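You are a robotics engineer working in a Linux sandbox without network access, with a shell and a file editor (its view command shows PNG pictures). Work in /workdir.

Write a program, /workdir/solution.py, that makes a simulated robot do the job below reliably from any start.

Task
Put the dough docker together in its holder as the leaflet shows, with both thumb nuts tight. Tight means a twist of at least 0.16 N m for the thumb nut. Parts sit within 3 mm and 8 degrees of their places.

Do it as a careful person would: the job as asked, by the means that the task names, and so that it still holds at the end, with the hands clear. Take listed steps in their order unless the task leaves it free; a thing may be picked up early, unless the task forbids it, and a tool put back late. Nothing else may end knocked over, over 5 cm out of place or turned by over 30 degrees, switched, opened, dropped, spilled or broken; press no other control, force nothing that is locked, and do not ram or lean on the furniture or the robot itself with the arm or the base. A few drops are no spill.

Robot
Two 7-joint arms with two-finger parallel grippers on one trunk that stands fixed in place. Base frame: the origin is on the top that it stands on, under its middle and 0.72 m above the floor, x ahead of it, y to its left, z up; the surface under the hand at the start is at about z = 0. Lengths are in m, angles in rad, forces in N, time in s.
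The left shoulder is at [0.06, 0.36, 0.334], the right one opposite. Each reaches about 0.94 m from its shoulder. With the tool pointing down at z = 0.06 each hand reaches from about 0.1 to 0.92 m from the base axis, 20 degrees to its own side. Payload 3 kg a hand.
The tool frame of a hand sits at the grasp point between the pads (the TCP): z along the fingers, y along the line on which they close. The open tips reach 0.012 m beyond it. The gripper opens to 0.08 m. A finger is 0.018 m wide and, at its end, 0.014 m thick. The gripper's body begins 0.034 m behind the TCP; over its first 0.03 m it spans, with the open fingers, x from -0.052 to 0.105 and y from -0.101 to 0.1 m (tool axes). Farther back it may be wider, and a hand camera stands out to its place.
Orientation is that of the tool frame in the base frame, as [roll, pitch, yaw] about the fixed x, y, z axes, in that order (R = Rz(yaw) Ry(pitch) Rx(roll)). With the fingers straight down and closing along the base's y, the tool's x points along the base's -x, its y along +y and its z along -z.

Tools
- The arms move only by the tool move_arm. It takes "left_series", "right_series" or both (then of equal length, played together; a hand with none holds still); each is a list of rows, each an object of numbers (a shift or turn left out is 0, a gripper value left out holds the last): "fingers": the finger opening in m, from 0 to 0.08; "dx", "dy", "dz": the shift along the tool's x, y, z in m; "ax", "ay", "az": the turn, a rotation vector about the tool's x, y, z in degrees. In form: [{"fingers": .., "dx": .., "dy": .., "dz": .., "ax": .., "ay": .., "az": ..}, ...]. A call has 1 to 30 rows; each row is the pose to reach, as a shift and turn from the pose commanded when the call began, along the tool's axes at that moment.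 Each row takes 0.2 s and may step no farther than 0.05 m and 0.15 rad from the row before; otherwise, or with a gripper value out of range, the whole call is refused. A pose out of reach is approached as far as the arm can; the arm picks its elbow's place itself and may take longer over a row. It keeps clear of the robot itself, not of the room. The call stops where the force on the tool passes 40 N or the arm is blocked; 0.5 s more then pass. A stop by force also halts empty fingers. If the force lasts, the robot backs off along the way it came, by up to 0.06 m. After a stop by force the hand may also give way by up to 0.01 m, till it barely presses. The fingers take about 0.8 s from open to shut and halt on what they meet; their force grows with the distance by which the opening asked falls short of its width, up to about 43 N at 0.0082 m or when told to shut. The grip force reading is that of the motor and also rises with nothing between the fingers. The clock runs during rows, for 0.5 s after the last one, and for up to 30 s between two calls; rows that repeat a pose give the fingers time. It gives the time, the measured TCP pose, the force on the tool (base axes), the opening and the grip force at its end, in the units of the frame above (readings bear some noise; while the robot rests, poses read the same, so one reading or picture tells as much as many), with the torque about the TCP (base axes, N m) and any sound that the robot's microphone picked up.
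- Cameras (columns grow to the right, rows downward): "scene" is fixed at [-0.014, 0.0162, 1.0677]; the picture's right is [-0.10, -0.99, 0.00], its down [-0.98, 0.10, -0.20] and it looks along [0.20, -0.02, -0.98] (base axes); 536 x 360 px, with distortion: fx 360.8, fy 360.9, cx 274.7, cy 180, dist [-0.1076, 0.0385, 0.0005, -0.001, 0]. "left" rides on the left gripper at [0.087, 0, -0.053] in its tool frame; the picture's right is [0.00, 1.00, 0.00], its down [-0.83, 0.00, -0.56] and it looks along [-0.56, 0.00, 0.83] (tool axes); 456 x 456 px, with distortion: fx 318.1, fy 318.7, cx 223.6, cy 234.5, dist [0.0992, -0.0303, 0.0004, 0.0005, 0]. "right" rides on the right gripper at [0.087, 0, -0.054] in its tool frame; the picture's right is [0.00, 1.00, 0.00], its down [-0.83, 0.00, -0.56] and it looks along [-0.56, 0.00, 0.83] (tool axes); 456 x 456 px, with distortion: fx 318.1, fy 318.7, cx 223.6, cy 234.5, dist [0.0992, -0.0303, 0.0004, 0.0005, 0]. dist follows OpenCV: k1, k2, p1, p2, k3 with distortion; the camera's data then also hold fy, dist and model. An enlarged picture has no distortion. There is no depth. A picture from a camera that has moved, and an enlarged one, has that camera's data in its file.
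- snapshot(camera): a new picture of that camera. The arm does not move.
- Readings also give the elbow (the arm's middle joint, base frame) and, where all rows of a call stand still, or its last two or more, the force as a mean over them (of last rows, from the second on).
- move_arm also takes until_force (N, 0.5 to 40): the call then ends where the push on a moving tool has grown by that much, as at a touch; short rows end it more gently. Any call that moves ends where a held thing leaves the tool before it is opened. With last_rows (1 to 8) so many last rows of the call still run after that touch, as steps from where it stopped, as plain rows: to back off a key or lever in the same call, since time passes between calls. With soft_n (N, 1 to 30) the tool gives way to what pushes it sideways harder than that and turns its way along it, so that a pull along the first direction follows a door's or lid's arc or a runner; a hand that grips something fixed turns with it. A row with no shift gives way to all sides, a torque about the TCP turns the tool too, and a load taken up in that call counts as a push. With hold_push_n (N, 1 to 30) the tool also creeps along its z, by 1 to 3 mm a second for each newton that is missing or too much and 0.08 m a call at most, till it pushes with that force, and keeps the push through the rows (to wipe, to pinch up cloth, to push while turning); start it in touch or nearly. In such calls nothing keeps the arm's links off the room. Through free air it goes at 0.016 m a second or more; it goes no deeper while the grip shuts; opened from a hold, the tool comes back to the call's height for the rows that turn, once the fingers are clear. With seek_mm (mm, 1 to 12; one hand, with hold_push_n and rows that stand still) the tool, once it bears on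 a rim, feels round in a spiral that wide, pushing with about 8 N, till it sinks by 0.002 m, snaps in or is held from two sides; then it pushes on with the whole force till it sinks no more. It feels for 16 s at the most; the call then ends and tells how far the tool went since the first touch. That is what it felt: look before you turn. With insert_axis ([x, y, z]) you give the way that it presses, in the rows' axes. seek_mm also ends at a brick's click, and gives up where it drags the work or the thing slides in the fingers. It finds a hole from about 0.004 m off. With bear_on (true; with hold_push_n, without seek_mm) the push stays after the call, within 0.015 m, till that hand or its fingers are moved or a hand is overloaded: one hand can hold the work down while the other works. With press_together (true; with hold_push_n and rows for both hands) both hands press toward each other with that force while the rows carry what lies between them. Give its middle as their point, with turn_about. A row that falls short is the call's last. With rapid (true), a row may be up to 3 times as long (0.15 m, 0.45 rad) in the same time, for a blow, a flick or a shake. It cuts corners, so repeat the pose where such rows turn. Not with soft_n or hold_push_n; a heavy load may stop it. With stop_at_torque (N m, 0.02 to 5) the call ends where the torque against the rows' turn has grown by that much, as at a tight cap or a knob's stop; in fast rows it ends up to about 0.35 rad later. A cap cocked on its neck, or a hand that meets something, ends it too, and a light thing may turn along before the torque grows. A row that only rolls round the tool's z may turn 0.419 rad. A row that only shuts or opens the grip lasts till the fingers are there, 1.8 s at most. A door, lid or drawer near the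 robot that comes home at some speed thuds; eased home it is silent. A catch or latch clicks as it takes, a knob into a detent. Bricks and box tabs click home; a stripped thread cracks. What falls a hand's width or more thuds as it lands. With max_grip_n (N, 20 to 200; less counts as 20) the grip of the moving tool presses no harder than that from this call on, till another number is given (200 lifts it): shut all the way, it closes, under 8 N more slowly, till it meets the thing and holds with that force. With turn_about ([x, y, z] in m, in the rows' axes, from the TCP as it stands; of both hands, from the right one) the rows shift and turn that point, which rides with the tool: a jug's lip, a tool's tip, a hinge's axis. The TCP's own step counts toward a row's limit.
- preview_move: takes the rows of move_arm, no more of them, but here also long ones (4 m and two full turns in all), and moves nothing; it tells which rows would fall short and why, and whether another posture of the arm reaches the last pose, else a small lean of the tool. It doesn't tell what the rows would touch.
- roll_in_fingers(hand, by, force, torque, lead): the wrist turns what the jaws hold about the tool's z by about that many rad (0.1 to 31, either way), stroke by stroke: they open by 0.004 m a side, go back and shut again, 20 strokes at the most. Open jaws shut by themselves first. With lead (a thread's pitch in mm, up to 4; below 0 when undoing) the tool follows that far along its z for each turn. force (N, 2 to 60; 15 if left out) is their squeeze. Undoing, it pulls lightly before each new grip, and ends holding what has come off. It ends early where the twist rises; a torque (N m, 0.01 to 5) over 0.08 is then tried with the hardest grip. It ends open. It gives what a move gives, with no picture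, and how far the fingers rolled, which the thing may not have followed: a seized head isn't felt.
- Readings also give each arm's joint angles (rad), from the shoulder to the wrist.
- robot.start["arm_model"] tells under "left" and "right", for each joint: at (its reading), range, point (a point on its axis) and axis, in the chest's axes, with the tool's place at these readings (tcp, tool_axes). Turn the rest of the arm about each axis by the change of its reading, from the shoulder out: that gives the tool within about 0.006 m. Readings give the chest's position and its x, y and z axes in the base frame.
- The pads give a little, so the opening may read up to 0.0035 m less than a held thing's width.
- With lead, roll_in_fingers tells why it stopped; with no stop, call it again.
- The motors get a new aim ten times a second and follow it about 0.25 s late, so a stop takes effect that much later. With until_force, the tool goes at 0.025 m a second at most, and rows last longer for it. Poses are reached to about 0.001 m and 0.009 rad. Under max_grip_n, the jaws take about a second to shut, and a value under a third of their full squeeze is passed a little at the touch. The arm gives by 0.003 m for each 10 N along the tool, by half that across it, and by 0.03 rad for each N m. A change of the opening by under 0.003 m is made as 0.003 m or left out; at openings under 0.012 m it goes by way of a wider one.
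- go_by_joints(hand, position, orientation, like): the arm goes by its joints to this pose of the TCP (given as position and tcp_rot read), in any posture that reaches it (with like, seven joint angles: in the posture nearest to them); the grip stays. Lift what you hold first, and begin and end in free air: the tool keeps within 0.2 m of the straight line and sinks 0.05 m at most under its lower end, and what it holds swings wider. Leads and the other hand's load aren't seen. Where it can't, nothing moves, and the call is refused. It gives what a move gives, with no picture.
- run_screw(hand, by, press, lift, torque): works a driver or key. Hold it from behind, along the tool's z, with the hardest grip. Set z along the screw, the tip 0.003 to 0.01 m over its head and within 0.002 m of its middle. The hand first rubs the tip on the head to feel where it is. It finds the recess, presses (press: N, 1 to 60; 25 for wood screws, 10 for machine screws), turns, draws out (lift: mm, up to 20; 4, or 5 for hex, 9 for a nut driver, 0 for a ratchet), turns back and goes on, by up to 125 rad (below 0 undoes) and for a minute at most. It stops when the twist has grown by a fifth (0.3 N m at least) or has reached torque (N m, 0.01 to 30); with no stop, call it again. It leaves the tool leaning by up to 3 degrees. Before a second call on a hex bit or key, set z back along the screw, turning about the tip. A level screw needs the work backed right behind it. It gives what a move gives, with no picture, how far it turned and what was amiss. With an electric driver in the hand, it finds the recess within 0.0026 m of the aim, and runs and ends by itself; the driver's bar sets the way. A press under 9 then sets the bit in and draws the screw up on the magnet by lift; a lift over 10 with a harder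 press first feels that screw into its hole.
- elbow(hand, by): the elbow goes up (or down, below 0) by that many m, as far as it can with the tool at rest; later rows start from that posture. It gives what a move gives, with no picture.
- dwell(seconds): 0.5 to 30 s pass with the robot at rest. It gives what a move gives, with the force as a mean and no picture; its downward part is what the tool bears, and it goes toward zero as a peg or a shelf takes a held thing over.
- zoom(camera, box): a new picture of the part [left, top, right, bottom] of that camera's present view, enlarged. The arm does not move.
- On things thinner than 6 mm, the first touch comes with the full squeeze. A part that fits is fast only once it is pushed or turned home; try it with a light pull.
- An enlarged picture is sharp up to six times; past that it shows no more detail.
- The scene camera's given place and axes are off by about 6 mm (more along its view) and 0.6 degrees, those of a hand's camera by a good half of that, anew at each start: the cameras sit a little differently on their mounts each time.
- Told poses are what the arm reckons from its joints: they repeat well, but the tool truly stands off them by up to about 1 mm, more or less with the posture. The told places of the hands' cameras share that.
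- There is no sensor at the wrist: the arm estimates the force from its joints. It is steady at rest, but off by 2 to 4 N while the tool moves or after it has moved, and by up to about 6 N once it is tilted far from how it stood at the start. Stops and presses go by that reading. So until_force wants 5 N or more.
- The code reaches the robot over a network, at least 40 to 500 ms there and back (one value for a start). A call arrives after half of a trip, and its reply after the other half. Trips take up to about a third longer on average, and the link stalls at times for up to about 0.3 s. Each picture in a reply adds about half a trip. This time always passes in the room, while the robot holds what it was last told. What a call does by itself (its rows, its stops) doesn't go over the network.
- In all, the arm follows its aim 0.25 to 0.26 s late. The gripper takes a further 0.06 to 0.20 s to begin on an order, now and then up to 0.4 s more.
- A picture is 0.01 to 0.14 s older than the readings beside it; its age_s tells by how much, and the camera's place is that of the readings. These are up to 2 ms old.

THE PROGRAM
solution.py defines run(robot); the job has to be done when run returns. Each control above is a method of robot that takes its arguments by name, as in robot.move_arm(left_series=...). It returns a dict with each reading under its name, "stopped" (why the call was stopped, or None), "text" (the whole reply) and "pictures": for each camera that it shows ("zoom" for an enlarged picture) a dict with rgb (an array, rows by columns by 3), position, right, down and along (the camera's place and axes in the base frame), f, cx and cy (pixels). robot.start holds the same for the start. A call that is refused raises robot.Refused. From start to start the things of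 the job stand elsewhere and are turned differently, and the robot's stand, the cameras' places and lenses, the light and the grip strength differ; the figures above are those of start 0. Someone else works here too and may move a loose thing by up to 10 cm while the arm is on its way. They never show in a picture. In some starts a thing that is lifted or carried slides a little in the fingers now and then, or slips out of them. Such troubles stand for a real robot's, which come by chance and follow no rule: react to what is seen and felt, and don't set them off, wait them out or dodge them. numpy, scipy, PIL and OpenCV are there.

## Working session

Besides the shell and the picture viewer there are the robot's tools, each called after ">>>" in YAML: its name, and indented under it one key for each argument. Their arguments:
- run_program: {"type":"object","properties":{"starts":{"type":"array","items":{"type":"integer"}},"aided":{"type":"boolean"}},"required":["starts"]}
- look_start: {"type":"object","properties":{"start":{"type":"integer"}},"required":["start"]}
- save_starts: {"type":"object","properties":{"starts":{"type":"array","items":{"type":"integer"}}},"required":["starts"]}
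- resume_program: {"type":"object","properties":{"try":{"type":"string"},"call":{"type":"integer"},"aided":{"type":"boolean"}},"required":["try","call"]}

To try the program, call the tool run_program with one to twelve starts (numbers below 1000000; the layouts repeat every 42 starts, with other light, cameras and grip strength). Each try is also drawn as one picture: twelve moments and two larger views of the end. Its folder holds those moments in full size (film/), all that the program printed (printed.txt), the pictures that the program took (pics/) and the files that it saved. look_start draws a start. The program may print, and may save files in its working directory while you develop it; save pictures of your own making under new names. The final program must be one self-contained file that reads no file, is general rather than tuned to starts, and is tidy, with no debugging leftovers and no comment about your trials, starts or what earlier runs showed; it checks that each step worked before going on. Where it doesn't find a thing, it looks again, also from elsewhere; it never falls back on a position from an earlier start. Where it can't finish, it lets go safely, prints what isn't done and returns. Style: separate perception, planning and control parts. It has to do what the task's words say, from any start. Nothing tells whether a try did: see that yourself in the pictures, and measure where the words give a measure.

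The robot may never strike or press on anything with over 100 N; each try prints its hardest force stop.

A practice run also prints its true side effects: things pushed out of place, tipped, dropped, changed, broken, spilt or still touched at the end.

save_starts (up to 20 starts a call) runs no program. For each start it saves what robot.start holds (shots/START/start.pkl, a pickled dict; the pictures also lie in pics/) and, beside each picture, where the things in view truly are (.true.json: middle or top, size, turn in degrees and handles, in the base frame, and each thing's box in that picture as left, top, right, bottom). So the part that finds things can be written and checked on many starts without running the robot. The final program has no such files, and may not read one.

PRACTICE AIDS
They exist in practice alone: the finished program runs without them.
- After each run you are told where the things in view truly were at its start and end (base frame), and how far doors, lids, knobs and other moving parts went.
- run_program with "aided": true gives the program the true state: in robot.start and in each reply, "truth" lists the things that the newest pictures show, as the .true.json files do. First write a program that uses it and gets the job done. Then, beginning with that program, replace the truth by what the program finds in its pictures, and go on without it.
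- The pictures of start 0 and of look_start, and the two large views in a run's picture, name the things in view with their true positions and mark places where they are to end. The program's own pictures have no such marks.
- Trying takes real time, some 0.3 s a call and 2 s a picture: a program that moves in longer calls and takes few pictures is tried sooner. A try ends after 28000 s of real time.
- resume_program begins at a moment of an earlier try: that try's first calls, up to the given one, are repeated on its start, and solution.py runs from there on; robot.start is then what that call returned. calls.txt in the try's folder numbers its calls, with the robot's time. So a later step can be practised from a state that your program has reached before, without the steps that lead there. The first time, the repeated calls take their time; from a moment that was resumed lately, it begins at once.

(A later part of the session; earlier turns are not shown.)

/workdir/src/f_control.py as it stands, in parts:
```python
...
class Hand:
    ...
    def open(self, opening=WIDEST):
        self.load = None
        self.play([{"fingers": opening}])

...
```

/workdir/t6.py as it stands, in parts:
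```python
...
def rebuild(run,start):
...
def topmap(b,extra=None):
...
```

```bash
cd /workdir; ls runs/032_start4 runs/032_start8; head -30 runs/032_start4/dev.log | cut -c1-700; grep -n "spacer" runs/032_start4/dev.log | grep -n "news" | cut -c1-300; cat > t19.py <<'E'
from t6 import *
for run,s in (('032_start4',4),('032_start8',8)):
    b=rebuild(run,s)
    im=topmap(b)
    cv2.imwrite('view/m%d.png'%s,im[150:850,250:1150])
E
python3 t19.py
```

```text
runs/032_start4:
bench.pkl
calls.txt
dev.log
film
film.png
pics
printed.txt
solution.py
v

runs/032_start8:
bench.pkl
calls.txt
dev.log
film
film.png
pics
printed.txt
solution.py
v
   0.0 >> survey []
   1.1 #1 move l [546.4, 228.5, 404.5] h-0.0 t-0.2 w79.9 F [-0.2, 0.3, 0.7] Mz -0.09 q [0.17, -0.18, 0.09, 2.08, 0.02, 1.23, 0.25]   
   3.9 #2 go_b l [324.4, 710.9, 438.9] h60.3 t0.0 w79.9 F [-0.9, -1.3, -0.1] Mz -0.12 q [-0.94, -0.38, 0.02, 2.19, 0.0, 1.33, 0.12]   
   6.7 #3 go_b l [-180.5, 775.8, 479.8] h120.0 t0.1 w79.9 F [-0.4, 0.9, -0.5] Mz -0.12 q [-2.02, -0.26, -0.07, 1.97, -0.02, 1.43, 0.01]   
   7.9 #4 go_b r [489.3, -280.4, 374.6] h0.1 t14.8 w79.9 F [1.4, 1.0, -0.5] Mz -0.06 q [0.13, -0.21, 0.03, 2.15, 0.05, 1.45, 0.14]   
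   9.2 #6 move r [535.1, -280.3, 375.1] h-0.3 t15.3 w79.9 F [-2.1, -1.1, -0.8] Mz -0.04 q [0.12, -0.06, 0.03, 1.99, 0.04, 1.48, 0.15]   
  10.6 #8 move r [488.3, -235.4, 374.6] h0.1 t14.7 w79.9 F [0.7, -3.3, -1.2] Mz -0.12 q [0.17, -0.18, 0.08, 2.13, 0.08, 1.45, 0.22]   
  12.6 #10 go_b r [267.4, -280.6, 359.2] h-0.0 t29.9 w79.9 F [0.5, -1.1, 0.0] Mz -0.12 q [0.36, -0.72, -0.09, 2.62, 0.09, 1.74, 0.3]   
  13.9 #12 move r [313.2, -280.5, 359.0] h0.0 t30.2 w79.9 F [-2.5, -0.8, 1.0] Mz 0.01 q [0.35, -0.56, -0.12, 2.51, 0.07, 1.7, 0.26]   
  15.3 #14 move r [266.9, -235.3, 360.6] h-0.1 t30.0 w79.9 F [1.3, -2.3, -1.0] Mz -0.1 q [0.4, -0.68, -0.02, 2.59, 0.18, 1.71, 0.37]   
  17.3 #16 go_b r [267.8, -39.8, 359.3] h0.0 t29.8 w79.9 F [-0.9, -2.8, -0.6] Mz -0.21 q [0.93, -0.31, -0.12, 2.32, 0.34, 1.5, 0.74]   
  18.4 #18 move r [313.1, -41.1, 359.2] h0.1 t30.3 w79.9 F [-2.9, -0.3, -0.5] Mz 0.01 q [0.9, -0.21, -0.16, 2.22, 0.32, 1.54, 0.67]   
  19.7 #20 move r [266.6, 5.1, 359.8] h-0.0 t29.7 w79.9 F [-0.1, -0.7, -0.7] Mz -0.13 q [0.95, -0.21, -0.07, 2.22, 0.38, 1.48, 0.78]   
  22.6 #22 go_b r [500.0, -360.9, 393.8] h-40.3 t19.2 w79.9 F [1.4, -0.5, -1.5] Mz 0.03 q [-0.06, -0.23, -0.05, 2.14, 0.25, 1.46, 0.52]   
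  25.2 #23 go_b r [278.0, -742.1, 433.9] h-79.7 t8.6 w79.9 F [1.8, -0.2, -0.4] Mz 0.07 q [-1.1, -0.3, -0.01, 2.12, 0.13, 1.45, 0.25]   
  27.6 #24 go_b r [-180.6, -775.3, 480.3] h-120.0 t0.0 w79.9 F [1.6, -0.6, -1.2] Mz -0.01 q [-2.02, -0.26, -0.07, 1.97, -0.01, 1.43, 0.01]   
  29.9 #25 go_b l [239.4, 761.8, 451.0] h79.8 t4.4 w79.9 F [-0.7, -0.2, -0.4] Mz -0.09 q [-1.16, -0.34, -0.01, 2.11, 0.04, 1.44, 0.22]   
  32.5 #26 go_b l [490.3, 452.1, 415.1] h39.8 t9.6 w79.9 F [-1.2, 0.6, 0.5] Mz -0.15 q [-0.23, -0.29, -0.02, 2.14, 0.09, 1.43, 0.42]   
  33.6 #27 move l [449.5, 452.6, 425.4] h39.9 t9.5 w79.9 F [0.6, 0.6, 0.3] Mz 0.04 q [-0.24, -0.41, -0.03, 2.23, 0.08, 1.46, 0.41]   
  36.1 #28 go_b l [449.7, -20.8, 385.2] h-0.1 t15.0 w79.9 F [0.2, -0.5, 1.5] Mz -0.14 q [0.54, 0.08, 0.18, 1.8, 0.16, 1.46, 0.69]   
  37.3 #29 move l [489.6, -20.1, 375.3] h0.1 t15.0 w79.9 F [-0.2, -0.4, -0.6] Mz 0.04 q [0.52, 0.18, 0.17, 1.7, 0.14, 1.47, 0.65]   
  38.7 #31 move l [534.4, -19.8, 376.4] h0.0 t15.1 w79.9 F [0.8, -1.2, 1.3] Mz -0.04 q [0.5, 0.3, 0.15, 1.52, 0.11, 1.53, 0.63]   
  40.1 #33 move l [490.0, 25.0, 373.9] h0.1 t14.9 w79.9 F [0.6, -1.5, 1.2] Mz -0.22 q [0.47, 0.09, 0.14, 1.81, 0.14, 1.45, 0.58]   
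  41.9 #35 go_b l [489.5, 219.9, 375.3] h-0.1 t15.0 w79.9 F [0.7, -0.2, 0.0] Mz -0.1 q [0.3, -0.16, -0.01, 2.1, 0.07, 1.45, 0.27]   
  43.2 #37 move l [534.7, 219.3, 375.4] h-0.1 t15.1 w79.9 F [-0.2, -0.5, -0.9] Mz -0.02 q [0.28, -0.03, -0.02, 1.95, 0.06, 1.48, 0.25]   
  44.6 #39 move l [489.3, 264.5, 375.2] h0.4 t14.9 w79.9 F [0.9, -1.2, 0.9] Mz -0.08 q [0.25, -0.2, -0.05, 2.14, 0.05, 1.45, 0.19]   
  46.5 #41 go_b l [267.1, 220.0, 359.9] h0.1 t29.9 w79.9 F [0.9, -1.5, -0.5] Mz -0.16 q [0.54, -0.66, -0.11, 2.58, 0.17, 1.69, 0.45]   
  47.9 #43 move l [314.0, 219.8, 359.2] h-0.0 t30.2 w79.9 F [1.1, -0.2, 0.1] Mz -0.1 q [0.53, -0.51, -0.14, 2.47, 0.14, 1.66, 0.4]   
  49.2 #45 move l [267.7, 264.2, 360.1] h0.0 t30.0 w79.9 F [2.8, -1.5, 0.8] Mz -0.07 q [0.48, -0.72, -0.16, 2.61, 0.09, 1.73, 0.38]   
  49.2 >> calibrate_camera []
47:532: 665.6 news [('spacer', 1.01, '[121.9, -263.8, 10.0] y0.0 l0.0')] gone []
56:581: 798.0 news [('spacer', 1.06, '[133.6, -279.9, 10.0] y0.0 l0.0')] gone []
64:599: 832.5 news [('spacer', 1.06, '[133.5, -279.8, 10.0] y0.1 l0.0')] gone []
```

View /workdir/view/m4.png

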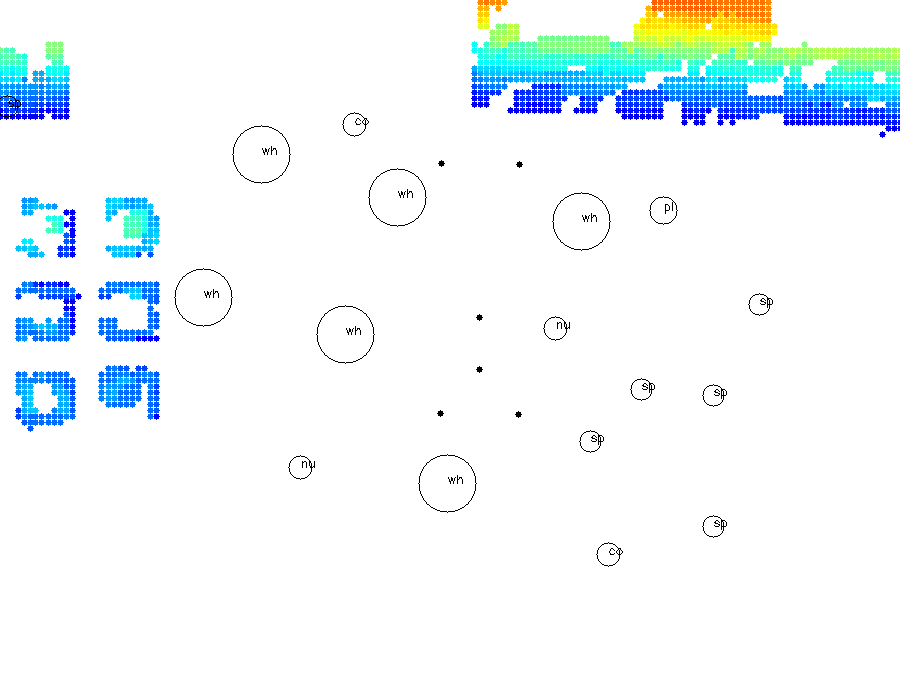

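View /workdir/view/m8.png

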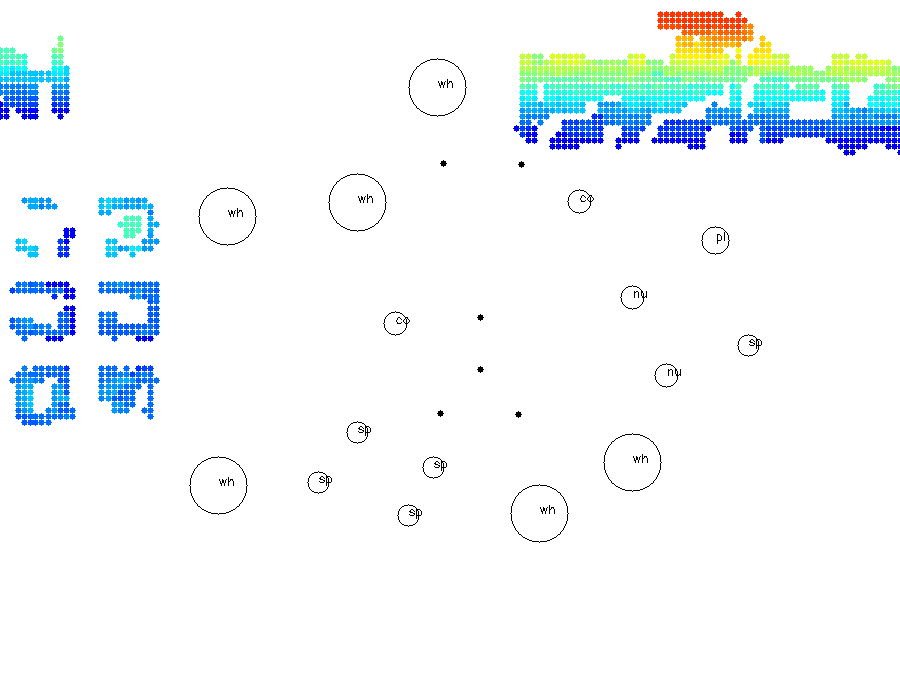

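```bash
cd /workdir; grep -n "best_way spacer\|>> forget\|<< measure \|>> close_on" runs/032_start4/dev.log | sed -n 1,60p | cut -c1-170; python3 - <<'E'
import pickle,numpy as np
d=pickle.load(open('/workdir/runs/032_start4/bench.pkl','rb'))
print(d['frame'][0])
for k,t,R,s in d['parts']: print(k,np.round(t*1e3),round(s,2))
E
```

```text
185: 254.1 << best_way spacer [208.9, -142.0, 10.0] y-0.0 l0.0 -> left [208.9, -142.0, 13.5] h-0.0 t0.0 o34 w22 cost 0.01 None
262: 330.4 << best_way spacer [260.5, -193.7, 10.0] y0.0 l0.0 -> left [260.5, -193.7, 13.5] h-0.0 t0.0 o34 w22 cost 0.08 None
338: 407.3 << best_way spacer [256.2, -264.7, 10.0] y-0.1 l0.0 -> left [256.2, -264.7, 13.5] h-105.0 t0.0 o34 w22 cost 0.32 None
426: 498.1 << best_way spacer [123.3, -264.9, 10.0] y-0.1 l0.0 -> None None
428: 498.1 << best_way spacer [346.7, -310.7, 10.0] y0.1 l0.0 -> left [346.7, -310.7, 13.5] h-0.0 t0.0 o34 w22 cost 0.36 None
518: 629.4 << best_way spacer [123.3, -264.9, 10.0] y-0.1 l0.0 -> None None
520: 629.4 << best_way spacer [123.3, -264.9, 10.0] y-0.1 l0.0 -> None None
522: 629.4 << best_way spacer [123.3, -264.9, 10.0] y-0.1 l0.0 -> None None
524: 629.4 << best_way spacer [123.3, -264.9, 10.0] y-0.1 l0.0 -> None None
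526: 629.4 << best_way spacer [123.3, -264.9, 10.0] y-0.1 l0.0 -> None None
535: 665.6 << best_way spacer [121.9, -263.8, 10.0] y0.0 l0.0 -> left [91.3, -200.6, 17.0] h30.0 t40.0 o80 w80 cost 0.77 [ 0.0100014 -0.0173197  0.       ]
553: 728.3 << best_way spacer [135.0, -280.8, 10.0] y0.0 l0.0 -> None None
555: 728.3 << best_way spacer [135.0, -280.8, 10.0] y0.0 l0.0 -> None None
557: 728.3 << best_way spacer [135.0, -280.8, 10.0] y0.0 l0.0 -> None None
559: 728.3 << best_way spacer [135.0, -280.8, 10.0] y0.0 l0.0 -> None None
561: 728.3 << best_way spacer [135.0, -280.8, 10.0] y0.0 l0.0 -> None None
563: 728.3 << best_way spacer [135.0, -280.8, 10.0] y0.0 l0.0 -> None None
584: 798.0 << best_way spacer [133.6, -279.9, 10.0] y0.0 l0.0 -> None None
586: 798.0 << best_way spacer [133.6, -279.9, 10.0] y0.0 l0.0 -> None None
588: 798.0 << best_way spacer [133.6, -279.9, 10.0] y0.0 l0.0 -> None None
590: 798.0 << best_way spacer [133.6, -279.9, 10.0] y0.0 l0.0 -> None None
592: 798.0 << best_way spacer [133.6, -279.9, 10.0] y0.0 l0.0 -> None None
594: 798.0 << best_way spacer [133.6, -279.9, 10.0] y0.0 l0.0 -> None None
602: 832.5 << best_way spacer [133.5, -279.8, 10.0] y0.1 l0.0 -> None None
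604: 832.5 << best_way spacer [133.5, -279.8, 10.0] y0.1 l0.0 -> None None
606: 832.5 << best_way spacer [133.5, -279.8, 10.0] y0.1 l0.0 -> None None
608: 832.5 << best_way spacer [133.5, -279.8, 10.0] y0.1 l0.0 -> None None
610: 832.5 << best_way spacer [133.5, -279.8, 10.0] y0.1 l0.0 -> None None
612: 832.5 << best_way spacer [133.5, -279.8, 10.0] y0.1 l0.0 -> None None
[ 0.28011425 -0.02965312  0.16391245]
spacer [ 346. -310.   10.] 1.06
spacer [ 254. -263.   10.] 1.06
spacer [ 260. -192.   10.] 1.06
spacer [ 123. -263.   10.] 1.05
spacer [ 208. -141.   10.] 1.05
nut [ 322. -105.   16.] 1.02
wheel [352. 247.   9.] 1.03
collar [  96. -158.    9.] 1.02
plate [ 439. -214.    9.] 1.01
wheel [ 428. -131.    9.] 1.01
wheel [166.   2.   9.] 1.0
nut [182. 149.  16.] 0.97
wheel [452.  52.   9.] 0.97
collar [526.  96.   9.] 0.98
wheel [315. 104.   9.] 0.96
wheel [496. 189.   9.] 0.95
spacer [544. 443.  10.] 0.37
```

```bash
cd /workdir; ls -d runs/*_start4 runs/*_start8; for r in runs/*_start4; do echo == $r; tail -3 $r/printed.txt | cut -c1-200; grep -n "12[0-9]\.[0-9], -26[0-9]" $r/dev.log 2>/dev/null| head -8 | cut -c1-200; done; sed -n 535,553p runs/032_start4/dev.log | cut -c1-200; cat t5.py; cat src/f_control.py
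```

```text
runs/019_start4
runs/019_start8
runs/021_start4
runs/032_start4
runs/032_start8
== runs/019_start4
55:   spacer 1.05 [122.9, -262.8, 10.0] y0.0 l0.0
== runs/021_start4
59:   spacer 1.05 [123.5, -263.5, 10.0] y0.1 l0.0
== runs/032_start4
Not done, because no spacer could be picked up. Still to do: spacer, wheel, collar, plate, nut, nut.
72:   spacer 1.05 [123.4, -263.1, 10.0] y0.0 l0.0
426: 498.1 << best_way spacer [123.3, -264.9, 10.0] y-0.1 l0.0 -> None None
518: 629.4 << best_way spacer [123.3, -264.9, 10.0] y-0.1 l0.0 -> None None
520: 629.4 << best_way spacer [123.3, -264.9, 10.0] y-0.1 l0.0 -> None None
522: 629.4 << best_way spacer [123.3, -264.9, 10.0] y-0.1 l0.0 -> None None
524: 629.4 << best_way spacer [123.3, -264.9, 10.0] y-0.1 l0.0 -> None None
526: 629.4 << best_way spacer [123.3, -264.9, 10.0] y-0.1 l0.0 -> None None
532: 665.6 news [('spacer', 1.01, '[121.9, -263.8, 10.0] y0.0 l0.0')] gone []
 665.6 << best_way spacer [121.9, -263.8, 10.0] y0.0 l0.0 -> left [91.3, -200.6, 17.0] h30.0 t40.0 o80 w80 cost 0.77 [ 0.0100014 -0.0173197  0.       ]
 698.4 #363 go_b r [500.4, -360.8, 392.0] h-40.2 t19.6 w79.9 F [-0.1, -1.4, 0.0] Mz -0.05 q [-0.07, -0.22, -0.04, 2.14, 0.26, 1.47, 0.52]   
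 701.1 #364 go_b r [278.7, -742.0, 433.3] h-79.9 t8.6 w79.9 F [1.5, -1.0, -2.2] Mz 0.12 q [-1.11, -0.3, 0.0, 2.12, 0.13, 1.45, 0.26]   
 703.6 #365 go_b r [-180.7, -775.1, 479.6] h-119.9 t0.2 w79.9 F [2.6, -1.9, 0.0] Mz 0.0 q [-2.03, -0.25, -0.06, 1.97, -0.01, 1.43, 0.01]   
 706.5 #366 go_b l [292.8, 733.0, 408.4] h93.3 t7.6 w79.9 F [-1.0, 0.1, -0.1] Mz 0.06 q [-1.24, -0.38, 0.11, 2.27, 0.31, 1.27, 0.38]   
 708.7 #367 go_b l [498.9, 352.6, 342.5] h74.2 t24.9 w79.9 F [-0.4, 1.5, -0.6] Mz 0.0 q [-0.4, -0.36, 0.22, 2.45, 0.65, 1.12, 0.74]   
 711.6 #368 go_b l [353.5, -96.1, 280.1] h55.5 t39.9 w79.9 F [2.6, 2.5, -1.1] Mz -0.13 q [0.3, 0.01, 0.54, 2.27, 0.91, 0.9, 1.2]   
 713.9 #369 move l [128.7, -177.4, 280.9] h30.1 t39.9 w79.9 F [2.2, 0.1, -0.8] Mz -0.05 q [0.53, 0.01, 0.75, 2.28, 0.9, 0.9, 1.21]   
 713.9 >> slide []
 715.7 #371 move l [129.2, -177.4, 281.0] h30.1 t40.0 w79.9 F [2.5, 0.1, -0.9] Mz -0.06 q [0.53, 0.01, 0.75, 2.28, 0.91, 0.9, 1.21]   
 721.0 #372 move l [103.7, -196.4, 29.0] h29.9 t40.0 w79.9 F [2.4, 1.2, -0.5] Mz 0.04 q [0.76, 0.72, 0.64, 2.18, 0.95, 0.34, 0.87]   
 722.4 #373 move l [94.1, -200.8, 17.4] h29.9 t40.0 w79.9 F [0.3, 1.2, 0.2] Mz 0.02 q [0.78, 0.76, 0.65, 2.15, 0.96, 0.31, 0.86] {'until_force': 6}  
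 724.3 #374 move l [105.9, -222.9, 17.6] h29.9 t40.1 w79.9 F [1.7, -0.2, -0.9] Mz 0.03 q [0.83, 0.78, 0.59, 2.08, 0.9, 0.36, 0.92] {'until_force': 12}  
 725.3 #375 move l [104.6, -219.3, 17.9] h29.9 t40.0 w79.9 F [1.1, -0.5, -0.2] Mz 0.07 q [0.82, 0.78, 0.6, 2.09, 0.91, 0.35, 0.91]   
 725.3 << slide 
 727.4 #376 move l [142.6, -195.6, 279.7] h30.0 t40.1 w79.9 F [2.4, -1.2, -0.9] Mz -0.26 q [0.64, 0.08, 0.64, 2.21, 0.86, 0.89, 1.22]   
 728.3 #377 move l [142.6, -195.8, 279.5] h29.8 t40.2 w79.9 F [2.5, -1.2, -1.0] Mz -0.26 q [0.64, 0.09, 0.64, 2.21, 0.86, 0.89, 1.22]   
 728.3 >> best_way []
 728.3 << best_way spacer [135.0, -280.8, 10.0] y0.0 l0.0 -> None None
from t4 import *
FR[12]=np.array([0.28,0.07]); FR[33]=FR[34]=np.array([0.28,-0.03])
import sys,collections; C=collections.Counter(); t0=time.time()
class R: pass
def rs(g): return (g.side,round(heading(g.pose)/DEG),round(tilt_of(g.pose)/DEG),round(g.opening,3),round(g.width,3),round(float(g.cost),1))
for s in (eval(sys.argv[1]) if len(sys.argv)>1 else range(42)):
    st,T,models,parts,frame=scene(s); A=frame.t; pts=[]
    rb=R(); rb.start=st; hands={h:Hand(rb,h,None) for h in SIDES}
    for dx,h in ((0.0,0.09),(0.075,0.09),(0.145,0.126)):
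        pts.append(lattice((A[0]+dx-0.024,A[0]+dx+0.024),(A[1]+0.326,A[1]+0.374),np.arange(0,h,0.006),0.006))
    leaf=[t for t in T if 'docker leaflet' in t['name']]
    if leaf:
        L=upright(leaf[0]['centre'][:2]+[0],(leaf[0]['yaw']+90)*DEG)
        for z in np.arange(0,0.24,0.006): pts.append(L@lattice((-0.089+z*0.62,-0.08+z*0.62),(-0.21,0.21),(z,),0.006))
    tree=cKDTree(np.vstack(pts))
    for p in parts:
        top=dict(nut=0.17,plate=0.144,collar=0.135,spacer=0.08,wheel=0.06)[p.kind]
        blocks=robot_blocks(models.values())+wall_blocks(frame)+holder_blocks(frame,top)+[block_of(o) for o in parts if o is not p]
        rooms={h:Room(blocks,tree,hands[o].parked_balls) for h,o in (SIDES,SIDES[::-1])}
        keep=p.pose
        for it in range(6):
            G=sorted(plan_grasps(p,models,rooms,(),dict(left=0,right=0)),key=lambda g:g.cost)
            C[round(tilt_of(G[0].pose)/DEG) if G else None]+=it==0
            need=not G or (p.kind=='wheel' and abs(tilt_of(G[0].pose))>0.27)
            if need or it or G[0].cost>2.8:
                print('   '*(it>0),s,p.kind,np.round(p.pose.t[:2],3),np.round(p.pose.t[:2]-A[:2],3),G and rs(G[0]),end=' ')
                S=need and plan_slide(p,models,rooms,(),-MM)
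                print('slide',S and (rs(S[0]),S[1][:2].round(3)) if need else '',flush=True)
            if not need or not S: break
            p.pose=p.pose.shifted(S[1])
        p.pose=keep
print([(k,v) for k,v in C.items() if not isinstance(k,tuple)], time.time()-t0)


# ======================================================================================
# Control: one arm with its gripper and camera
# ======================================================================================

class GaveUp(Exception):
    """A step could not be done; the text says what is the matter."""


class Slipped(Exception):
    """What a hand carried is no longer between its fingers."""


class Hand:
    SOFT_GRIP, NUT_GRIP = 20, 34
    GENTLE_STEP = 0.012
    PARKING_YAW = 120 * DEG

    def __init__(self, robot, side, room):
        self.robot, self.side, self.room = robot, side, room
        self.model = ArmModel(robot.start, side)
        self.lens = robot.start["pictures"][side]
        self.mount, self.tip_height = Pose(), TIP_HEIGHT
        self.load = None
        self.read(robot.start)
        self.camera = self.pose.inverse() @ View(self.lens, Pose()).told
        aside = upright(self.model.points[0] * (1, 1, 0), self.PARKING_YAW * (1 if side == "left" else -1))
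        self.parking = aside @ Pose((0.48, 0, 0.48), pointing_down(0))
        self.parked_balls = self.model.whole(self.model.solve([self.parking])[0][0])

    def read(self, reply):
        def reading(name):
            return np.array(reply[f"{self.side}_{name}"], float)

        self.pose = Pose(reading("position"), Rotation.from_euler("xyz", reading("tcp_rot")).as_matrix())
        self.angles, self.width = reading("joint angles"), float(reading("grip_width"))
        self.moment = float(reading("moment")[2])
        self.stopped = reply.get("stopped")
        if self.load and not self.holds(self.load):
            kind, self.load = self.load, None
            raise Slipped(f"the {kind} slipped out of the {self.side} hand")

    def is_at(self, pose, near=3 * MM, aligned=2 * DEG):
        return (np.linalg.norm(pose.t - self.pose.t) < near
                and np.linalg.norm(turn_vector(pose.R @ self.pose.R.T)) < aligned)

    def play(self, rows, **options):
        rows = [{key: float(value) for key, value in row.items()} for row in rows]
        self.read(self.robot.move_arm(**{f"{self.side}_series": rows}, **options))

    def move(self, *poses, opening=None, step=0.045, **options):
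        """Goes through the poses along straight lines. Returns whether it came to the last."""
        way = []
        for here, there in zip((self.pose, *poses), poses):
            swing = turn_vector(there.R @ here.R.T)
            count = int(max(np.linalg.norm(there.t - here.t) / step, np.linalg.norm(swing) / 0.14)) + 1
            way += [here.turned(share * swing).shifted(share * (there.t - here.t)) for share in np.arange(1, count + 1) / count]
        fingers = {} if opening is None else {"fingers": opening}
        for first in range(0, len(way), 30):
            rows = [self.pose.inverse() @ pose for pose in way[first:first + 30]]
            self.play([dict(zip(("dx", "dy", "dz", "ax", "ay", "az"), np.r_[row.t, turn_vector(row.R) / DEG]), **fingers)
                       for row in rows], **options)
            if self.stopped or not self.is_at(way[first:first + 30][-1], 4 * MM):
                return False
        return True

    def feel(self, *poses, force=8):
        """Like `move`, but slowly, and ends at a touch."""
        return self.move(*poses, step=0.005, until_force=force)

    def home_in(self, pose):
        """Takes up what the arm's friction leaves of a move."""
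        for _ in range(3):
            if apart(pose.t, self.pose.t) > 0.4 * MM:
                self.move(pose)

    def rise(self, height, opening=None):
        """Draws back to at least this height."""
        if self.pose.t[2] < height - 5 * MM:
            bend = np.clip(BEND_HEIGHT, self.pose.t[2], height)
            self.move(backed_off(self.pose, bend), backed_off(self.pose, height), opening=opening)

    def sink(self, pose, opening=None):
        """Comes down to a pose from above it, gently. Returns whether it is there."""
        heights = (self.pose.t[2] - 0.02, max(BEND_HEIGHT, pose.t[2]))
        return self.move(*(backed_off(pose, height) for height in heights), pose, opening=opening, step=self.GENTLE_STEP)

    def swing(self, pose, like, halvings=2):
        """Goes to a pose by the joints, in stages if the robot will not do it in one. Returns whether nothing stopped it."""
        try:
            self.read(self.robot.go_by_joints(hand=self.side, position=pose.t.tolist(), like=like.tolist(),
                                              orientation=Rotation.from_matrix(pose.R).as_euler("xyz").tolist()))
            return not self.stopped
        except self.robot.Refused:
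            if not halvings:
                return self.move(pose)
        posture = (self.angles + like) / 2
        t, R = (found[0] for found in self.model.forward(posture[None])[:2])
        midway = Pose(t, R).at_height(max(t[2], TRAVEL_HEIGHT))
        return self.swing(midway, posture, halvings - 1) and self.swing(pose, like, halvings - 1)

    def travel(self, pose, like=None):
        """Goes high over the top to a pose. Returns whether it is there."""
        self.rise(TRAVEL_HEIGHT)
        if self.pose.t[2] < TRAVEL_HEIGHT - 0.04:
            away = (self.pose.t - self.model.points[0]) * (1, 1, 0)
            if not self.move(self.pose.shifted(0.04 * away / np.linalg.norm(away)).at_height(TRAVEL_HEIGHT), step=self.GENTLE_STEP):
                return False
        arc, like = plan_arc(self.model, pose, self.model.solve([pose])[0][0] if like is None else like)
        if not self.is_at(pose, 0.03, 20 * DEG):
            self.move(*plan_arc(self.model, self.pose, self.angles)[0][1:])
            for goal, posture in (*plan_legs(self.model, self.angles, like), (arc[-1], like)):
                start, stop, posture = plan_swing(self.model, self.room, self.pose, self.angles, goal, posture)
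                if not self.is_at(start):
                    self.move(start, step=0.03)
                if not self.swing(stop, posture):
                    return False
            self.move(*arc[-2::-1])
        if not self.is_at(pose, 0.01):
            self.move(pose, step=0.02)
        return self.is_at(pose, 0.01, 5 * DEG)

    def park(self):
        if not (self.is_at(self.parking, 0.03, 10 * DEG) or any(self.travel(self.parking) for _ in range(3))):
            raise GaveUp(f"the {self.side} arm cannot get out of the way")

    def grip(self, force=SOFT_GRIP):
        self.play([{"fingers": 0.0}], max_grip_n=force)

    def open(self, opening=WIDEST):
        self.load = None
        self.play([{"fingers": opening}])

    def holds(self, kind):
        return -6 * MM < self.width - WIDTHS[kind] < 3 * MM

    def room_to_roll(self):
        """How far the wrist can roll back and forth, forth being clockwise as seen from above."""
        _, R, _, axes = self.model.forward(self.angles[None])
        return np.sort((self.model.limits[:, 6] + (0.35, -0.35) - self.angles[6]) * np.sign(axes[0, 6] @ R[0, :, 2]))

    def roll(self, angle, step=0.4, lead=0.0, press=0.0):
        """Rolls about the fingers' axis and follows a thread of this lead."""
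        count = int(abs(angle) / step) + 1
        self.play([{"az": share / DEG, "dz": press + lead * share / (2 * np.pi)}
                   for share in angle * np.arange(1, count + 1) / count])

    def roll_until_twist(self, rise, step=0.33):
        """Rolls on in short steps until the twist has risen by this much, or the wrist has no more room.

        Returns the angle that it rolled.
        """
        moments = [self.moment]
        while self.room_to_roll()[1] > step and moments[-1] < min(moments[-4:]) + rise:
            self.roll(step, step=0.17, lead=THREAD_LEAD)
            moments.append(self.moment)
        return step * (len(moments) - 1)

    def let_go_twist(self, opening):
        """Opens, and tells the twist that the fingers bore: the arm's bias cancels in the difference."""
        held = self.moment
        self.open(opening)
        return held - self.moment

    def zoom(self, box):
        reply = self.robot.zoom(camera=self.side, box=[int(edge) for edge in box])
        return View(reply["pictures"]["zoom"], self.mount)

    def look_wide(self):
        return self.zoom((0, 0, *self.lens["rgb"].shape[1::-1]))

    def look_at(self, point, radius):
        """An enlarged picture of the ball of this radius round a point."""
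        size = self.lens["rgb"].shape[0]
        local = (self.pose @ self.camera @ self.mount).inverse() @ point
        flat = local[:2] / local[2]
        pixel = (self.lens["cx"], self.lens["cy"]) + self.lens["f"] * flat * (1 + self.lens["dist"][0] * flat @ flat)
        half = int(np.clip(self.lens["f"] * radius / local[2] * np.sqrt(1 + flat @ flat), size / 12, size / 2))
        middle = np.clip(np.round(pixel), half, size - half)
        return self.zoom((*(middle - half), *(middle + half)))

    def aimed_at(self, point, distance, yaw, tilt):
        """The tool pose that has a point in the middle of the picture, at this distance."""
        R = pointing_down(yaw, tilt)
        return Pose(point - R @ (self.camera @ (distance * UP)), R)
```

```bash
cd /workdir; cat build.py; cat devtail.py; echo ----; cat hook_d.py; echo ---; cat hook_f.py; echo; sed -n 470,570p runs/032_start8/dev.log | grep -n "put_on\|slip\|Slip\|news\|search" | cut -c1-200
```

```text
import glob,sys
s=''.join(open(f).read() for f in sorted(glob.glob('/workdir/src/*.py')))
if 'final' not in sys.argv:
    s+=open('/workdir/devtail.py').read()
    for a in sys.argv[1:]: s+=open(a).read()
open('/workdir/solution.py','w').write(s); compile(s,'solution.py','exec'); print(len(s.split('\n')),'lines')


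# ---------------- development logging (not part of the final program) ----------------
import pickle as _pk, time as _tm, os as _os, traceback as _tb
_LOG = open("dev.log", "w"); _N = [0]; _T = [0.0]; _TRUTH = [None]
def dlog(*a):
    _LOG.write("%6.1f " % _T[0] + " ".join(str(x) for x in a) + "\n"); _LOG.flush()
def _p(pose): return "%s y%.1f l%.1f" % (np.round(pose.t * 1e3, 1).tolist(), pose.yaw / DEG, pose.lean / DEG)
def _tp(pose): return "%s h%.1f t%.1f" % (np.round(pose.t * 1e3, 1).tolist(), heading(pose) / DEG, tilt_of(pose) / DEG)
class _Spy:
    def __init__(s, robot): s._r = robot; s.start = robot.start; s.Refused = robot.Refused; s.calls = 0
    def __getattr__(s, name):
        f = getattr(s._r, name)
        def call(**kw):
            s.calls += 1
            try: r = f(**kw)
            except s.Refused as e:
                dlog("#%d" % s.calls, name, "REFUSED", str(e)[:200]); raise
            _T[0] = r.get("time_s", _T[0]); _TRUTH[0] = r.get("truth", _TRUTH[0])
            if name not in ("zoom", "snapshot"):
                h = kw.get("hand") or ("left" if "left_series" in kw else "right")
                P = Pose(r[h + "_position"], Rotation.from_euler("xyz", r[h + "_tcp_rot"]).as_matrix())
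                extra = [l for l in r["text"].split("\n") if l and not l.startswith(("left", "right", "chest", "time"))]
                dlog("#%d" % s.calls, name[:4], h[0], _tp(P), "w%.1f" % (1e3 * r[h + "_grip_width"]), "F", r[h + "_wrist_force"], "Mz", r[h + "_moment"][2],
                     "q", np.round(r[h + "_joint angles"], 2).tolist(), {k: v for k, v in kw.items() if k in ("until_force", "stop_at_torque")} or "", r.get("stopped") or "", " ".join(extra)[:160])
            return r
        return call
_zoom0 = Hand.zoom
def _zoom(self, box):
    reply = self.robot.zoom(camera=self.side, box=[int(e) for e in box]); pic = reply["pictures"]["zoom"]
    v = View(pic, self.mount); v.n = self.robot.calls
    _os.makedirs("v", exist_ok=True)
    _pk.dump(dict(pic=dict(pic), mount=(self.mount.t, self.mount.R), tool=(self.pose.t, self.pose.R), truth=reply.get("truth")), open("v/%04d.pkl" % v.n, "wb"))
    return v
Hand.zoom = _zoom
_locate0 = locate
def locate(view, shape, guesses, radius, spread, tries=3):
    fit = _locate0(view, shape, guesses, radius, spread, tries)
    name = [k for k, v in SHAPES.items() if v is shape] or [type(shape).__name__]
    g = guesses[len(guesses) // 2]
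    if view.size[0] < 300 or spread[:3] == (0.002, 0.002, 0.001): return fit
    dlog("#%d" % view.n, "fit", name[0], "%.2f" % fit.score, _p(fit.pose), "d", np.round((fit.pose.t - g.t) * 1e3, 1).tolist())
    if fit.score > getattr(view, "best", -2):
        view.best = fit.score
        im = np.ascontiguousarray((np.clip(view.image ** 2 - 0.01, 0, 1) * 255).astype(np.uint8)[:, :, ::-1])
        for p in outline(view, shape, fit.pose)[1]:
            cv2.circle(im, tuple(np.round(np.clip(p, -999, 999) * 16).astype(int).tolist()), 12, (0, 255, 0), -1, cv2.LINE_AA, 4)
        cv2.imwrite("v/%04d.jpg" % view.n, im)
    return fit
def _trace(cls, name, show=lambda *a: ""):
    f = getattr(cls, name)
    def g(self, *a, **k):
        dlog(">>", name, [x for x in a if isinstance(x, (str, int, float))])
        r = f(self, *a, **k)
        dlog("<<", name, show(self, r, *a))
        return r
    setattr(cls, name, g)
def _dump(s):
    _pk.dump(dict(frame=(s.frame.t, s.frame.R), columns=s.columns.data, parts=[(p.kind, p.pose.t, p.pose.R, p.score) for p in s.parts]), open("bench.pkl", "wb")); return ""
_trace(Bench, "survey", lambda s, r: _dump(s) + "\n" + "\n".join("   %s %.2f %s" % (p.kind, p.score, _p(p.pose)) for p in s.parts))
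_trace(Bench, "calibrate_camera", lambda s, r, h: "" if r is None else "%s %s %s frame %s" % (h.side, np.round(h.mount.t * 1e3, 2), np.round(turn_vector(h.mount.R) / DEG, 2), _p(s.frame)))
_trace(Bench, "search")
_stray0 = stray_in
def stray_in(views, kind, spot):
    p = _stray0(views, kind, spot)
    near = [t for t in (_TRUTH[0] or []) if "centre" in t and np.linalg.norm(np.array(t["centre"]) - p.middle) < 0.035]
    dlog("STRAY", kind, [v.n for v in views], "spot", np.round(spot, 3).tolist(), "-> %.2f" % p.score, np.round(p.middle, 3).tolist(), "lean %.0f" % (p.pose.lean / DEG), "truth", [(t["name"][-6:], t["centre"], t.get("tilt")) for t in near])
    ims = []
    for v in views:
        im = np.ascontiguousarray((np.clip(v.image ** 2 - 0.01, 0, 1) * 255).astype(np.uint8)[:, :, ::-1])
        for q in outline(v, p.shape, p.pose)[1]: cv2.circle(im, tuple(np.round(np.clip(q, -999, 999) * 16).astype(int).tolist()), 12, (0, 255, 0), -1, cv2.LINE_AA, 4)
        ims.append(im)
    cv2.imwrite("v/s%04d.jpg" % views[0].n, np.hstack(ims))
    return p
_trace(Fetcher, "best_way", lambda s, r, p: "%s%s %s -> %s %s" % (p.kind, " ASTRAY" * bool(p.astray), _p(p.pose), r[0] and "%s %s o%.0f w%.0f cost %.2f" % (r[0].side, _tp(r[0].pose), r[0].opening * 1e3, r[0].width * 1e3, r[0].cost), r[1]))
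_trace(Fetcher, "slide"); _trace(Fetcher, "put_down"); _trace(Bench, "recover_frame")
_trace(Assembler, "lower", lambda s, r, h, *a: "%s trim %s" % (r, np.round(s.trim[h.side] * 1e3, 1))); _trace(Assembler, "stagger"); _trace(Assembler, "put_on"); _trace(Assembler, "tighten", lambda s, r, h, n, seat: "%.2f seat %.1f" % (r, seat.t[2] * 1e3))
_trace(Assembler, "measure_held", lambda s, r, *a: "%s %s" % (np.round(s.held.t * 1e3, 1), np.round(s.held.R[:, 2], 3)))
_twist0 = Hand.let_go_twist
def _twist(self, o):
    t = _twist0(self, o); dlog("twist %.2f" % t); return t
Hand.let_go_twist = _twist
_note0 = Bench.note
def _note(self, seen):
    old = list(self.parts); r = _note0(self, seen)
    if r and old: dlog("news", [(p.kind, round(p.score, 2), _p(p.pose)) for p in self.parts if p not in old], "gone", [(p.kind, _p(p.pose)) for p in old if p not in self.parts])
    return r
Bench.note = _note
_swing0 = Hand.swing
def _swing(self, pose, like, halvings=2):
    t = self.model.forward(np.linspace(self.angles, like, 21))[0]; d = t[-1] - t[0]
    off = np.linalg.norm((t - t[0]) - np.outer(np.clip((t - t[0]) @ d / max(d @ d, 1e-9), 0, 1), d), axis=1).max(); sink = min(t[0, 2], t[-1, 2]) - t[:, 2].min()
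    if off > 0.17 or sink > 0.04: dlog("WIDE swing off %.2f sink %.3f" % (off, sink))
    r = _swing0(self, pose, like, halvings)
    if r and np.abs(self.angles - like).max() > 0.5: dlog("OTHER posture", np.round(like, 2).tolist())
    return r
Hand.swing = _swing
_run0 = run
def run(robot):
    try: _run0(_Spy(robot))
    except Exception:
        dlog(_tb.format_exc()); print(_tb.format_exc()[-900:])
def _tbk(cls, name):
    f = getattr(cls, name)
    def g(self, *a, **k):
        try: return f(self, *a, **k)
        except GaveUp: raise
        except Exception:
            dlog(_tb.format_exc()); print(_tb.format_exc()[-900:]); raise
    setattr(cls, name, g)
_tbk(Bench, "survey"); _tbk(Assembler, "assemble")
----

_thread0 = Assembler.thread; _rng = [None]; _drops = [0]
def _thread(self, hand, stud, phase):
    b = self.bench
    if _rng[0] is None: _rng[0] = np.random.default_rng(int(abs(b.frame.t[1]) * 1e7))
    r = _rng[0]
    if r.random() < (0.65 if hand.load in ("nut", "plate", "collar") else 0.33) and _drops[0] < 14:
        _drops[0] += 1
        at = b.frame @ np.array([r.uniform(-0.07, 0.14), r.choice([-1, 1]) * r.uniform(0.01, 0.075), 0])
        if hand.travel(Pose(at, pointing_down(r.uniform(-0.6, 0.6), r.uniform(-0.1, 0.25))).at_height(0.28)):
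            kind = hand.load; hand.open(); dlog("DROP", kind, np.round(b.frame.inverse() @ at, 3).tolist())
            raise Slipped("(test drop) " + kind)
    return _thread0(self, hand, stud, phase)
Assembler.thread = _thread
---

_put_on1 = Assembler.put_on
def _put_on(self, kind, stud, phase=0.0):
    b = self.bench
    if len(b.to_do) == 13 and np.allclose(b.hands["left"].robot.start["left_position"], [0.5778, 0.1813, 0.4072], atol=1e-3):
        b.frame = b.frame.shifted((0.0, -0.04, 0)); dlog("HOOK frame shifted")
    return _put_on1(self, kind, stud, phase)
Assembler.put_on = _put_on

18: 550.2 << put_on 
24: 550.2 >> put_on ['wheel', 0, 0.0]
53: 580.2 << put_on 
59: 580.2 >> put_on ['spacer', 0, 0.0]
93: 625.5 << put_on 
99: 625.5 >> put_on ['wheel', 0, 0.2617993877991494]
```

```bash
cd /workdir; cat src/d_survey.py | head -120; cat ed.py
```

```text
# ======================================================================================
# Perception: what lies and stands on the top
# ======================================================================================

@dataclass(eq=False)
class Part:
    kind: str
    pose: Pose
    score: float
    snags: int = 0
    slides: int = 0

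    @property
    def shape(self):
        return SHAPES[self.kind]

    @property
    def middle(self):
        return middle_of(self.shape, self.pose)

    @property
    def astray(self):
        """Whether it lies otherwise than flat on the top."""
        return self.pose.lean > 6 * DEG or self.pose.t[2] > (self.shape.height + 5) * MM


def past_fingers(view):
    """The mask of the pixels that the open fingers leave free."""
    columns, rows = np.meshgrid(*((np.arange(n) - c) / view.f for n, c in zip(view.size, view.centre)))
    return (rows < 0.23) | ((np.abs(columns) < 0.28) & (rows < 0.5))


def looks_like(view, kind, pose):
    """Whether a part at this pose has the colour of its kind, and a dark hole."""
    shape = SHAPES[kind]
    hole = np.array([shape.half * MM, 0.0, 0.0])
    face = view.project(pose @ (hole + circle(8.7, 0)[0] * MM))
    red, blue, bright = np.median(sample(view.tints, face)[:, 0], axis=0)
    rim, inside = (np.median(sample(view.image, pixels).max(axis=2))
                   for pixels in (face, view.project(pose @ (hole + circle(0.5 * shape.bore, 0)[0] * MM))))
    if kind == "spacer":
        return red > 0.4 and blue > -0.45
    if kind == "collar":
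        return blue < -0.3 and 0.03 < red < -0.55 * blue
    darkest = {"wheel": -0.1, "nut": -0.9, "plate": -3.0}[kind]
    return np.hypot(red, blue) < 0.2 and bright > darkest and inside < 0.93 * rim


class Plan:
    """A wide view redrawn as seen from straight above, true to scale on the level plane at height z."""
    STEP = 1.4 * MM

    def __init__(self, view, z):
        self.z = z
        height = view.camera.t[2] - z
        rays = view.rays([(u, v) for u in (0, view.size[0]) for v in (0, view.centre[1] + 0.5 * view.f)])
        corners = np.clip(rays[:, :2] / np.maximum(-rays[:, 2:], 1e-3), -1.1, 1.1) * height + view.camera.t[:2]
        self.corner = corners.min(axis=0)
        self.count = tuple((np.ptp(corners, axis=0) / self.STEP + 8).astype(int).tolist())
        cells = np.array([[self.STEP, 0, self.corner[0]], [0, self.STEP, self.corner[1]], [0, 0, 1]])
        self.to_pixels = view.plane_map(z) @ cells
        self.valid = cv2.erode(self.redraw(past_fingers(view).astype(np.float32)), np.ones((5, 5), np.uint8)) > 0.99
        blur = 0.4 * self.STEP * view.f / height
        image = cv2.GaussianBlur(view.image, (0, 0), blur) if blur > 0.6 else view.image
        self.field = Slopes(self.redraw(image), 0.8, self.valid).field * self.valid[..., None]

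    def redraw(self, image):
        return cv2.warpPerspective(image, self.to_pixels, self.count, flags=cv2.WARP_INVERSE_MAP | cv2.INTER_LINEAR)

    def matches(self, shape, least=0.3):
        """The poses at which the edges look like the shape's from above."""
        points, tangents = shape.edges(UP)
        maps = np.array([match_map(self.field, (turned @ points)[:, :2] / self.STEP,
                                   (turned @ np.cross(tangents, UP))[:, :2], np.zeros(2))
                         for turned in (upright(np.zeros(3), yaw) for yaw in shape.yaws)])
        best = maps.max(axis=0)
        peaks = np.argwhere((best > least) & self.valid & (best == cv2.dilate(best, np.ones((11, 11), np.uint8))))
        return [upright([*(self.corner + self.STEP * np.array([column, row])), self.z],
                        shape.yaws[maps[:, row, column].argmax()]) for row, column in peaks]


LYING = (5 * MM, 5 * MM, 0.4 * MM, 0.003, 0.003, 0.1)
ANYHOW = (5 * MM, 5 * MM, 2 * MM, 0.2, 0.2, 0.2)


def overlap(one, other):
    """Whether two sightings cannot be two parts that lie side by side."""
    return gap(other, one.pose.t[None])[0] < 0.5 * one.shape.radius * MM


def gap(part, points):
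    """The level distances of points from a part's outline, below zero inside it."""
    local = np.abs(upright(part.middle, part.pose.yaw).inverse() @ points) / MM
    return (np.hypot(np.maximum(0, local[:, 0] - part.shape.half), local[:, 1]) - part.shape.reach) * MM


def differs(part, pose):
    """Whether a pose is further from a part's than two sightings of it would be."""
    spin = wrap(pose.yaw - part.pose.yaw, part.shape.period) if part.shape.period else 0.0
    return bool(apart(pose.t, part.pose.t) > 6 * MM or abs(spin) > 8 * DEG)


def best_apart(parts):
    """The best of the sightings that leave each other room."""
    kept = []
    for part in sorted(parts, key=lambda part: -part.score):
        if not any(overlap(part, other) or overlap(other, part) for other in kept):
            kept.append(part)
    return kept


def parts_in(view):
    """The parts that seem to lie flat on the top in one wide view."""
    plans, found = {}, []
    for kind, shape in SHAPES.items():
        z = shape.height * MM
        plans[z] = plans.get(z) or Plan(view, z)
        for pose in plans[z].matches(shape):
def sub(p,a,b,n=1):
    p='/workdir/'+p if '/' in p or p.startswith('dev') else __import__('glob').glob('/workdir/src/%s*.py'%p)[0]
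    s=open(p).read(); assert s.count(a)>=1,('missing',a[:60]); assert n==0 or s.count(a)==n,('count',s.count(a),a[:60]); open(p,'w').write(s.replace(a,b))
def between(p,a,b,new):
    p=__import__('glob').glob('/workdir/src/%s*.py'%p)[0]
    s=open(p).read(); i=s.index(a); j=s.index(b,i+1) if b else len(s); open(p,'w').write(s[:i]+new+s[j:])
```

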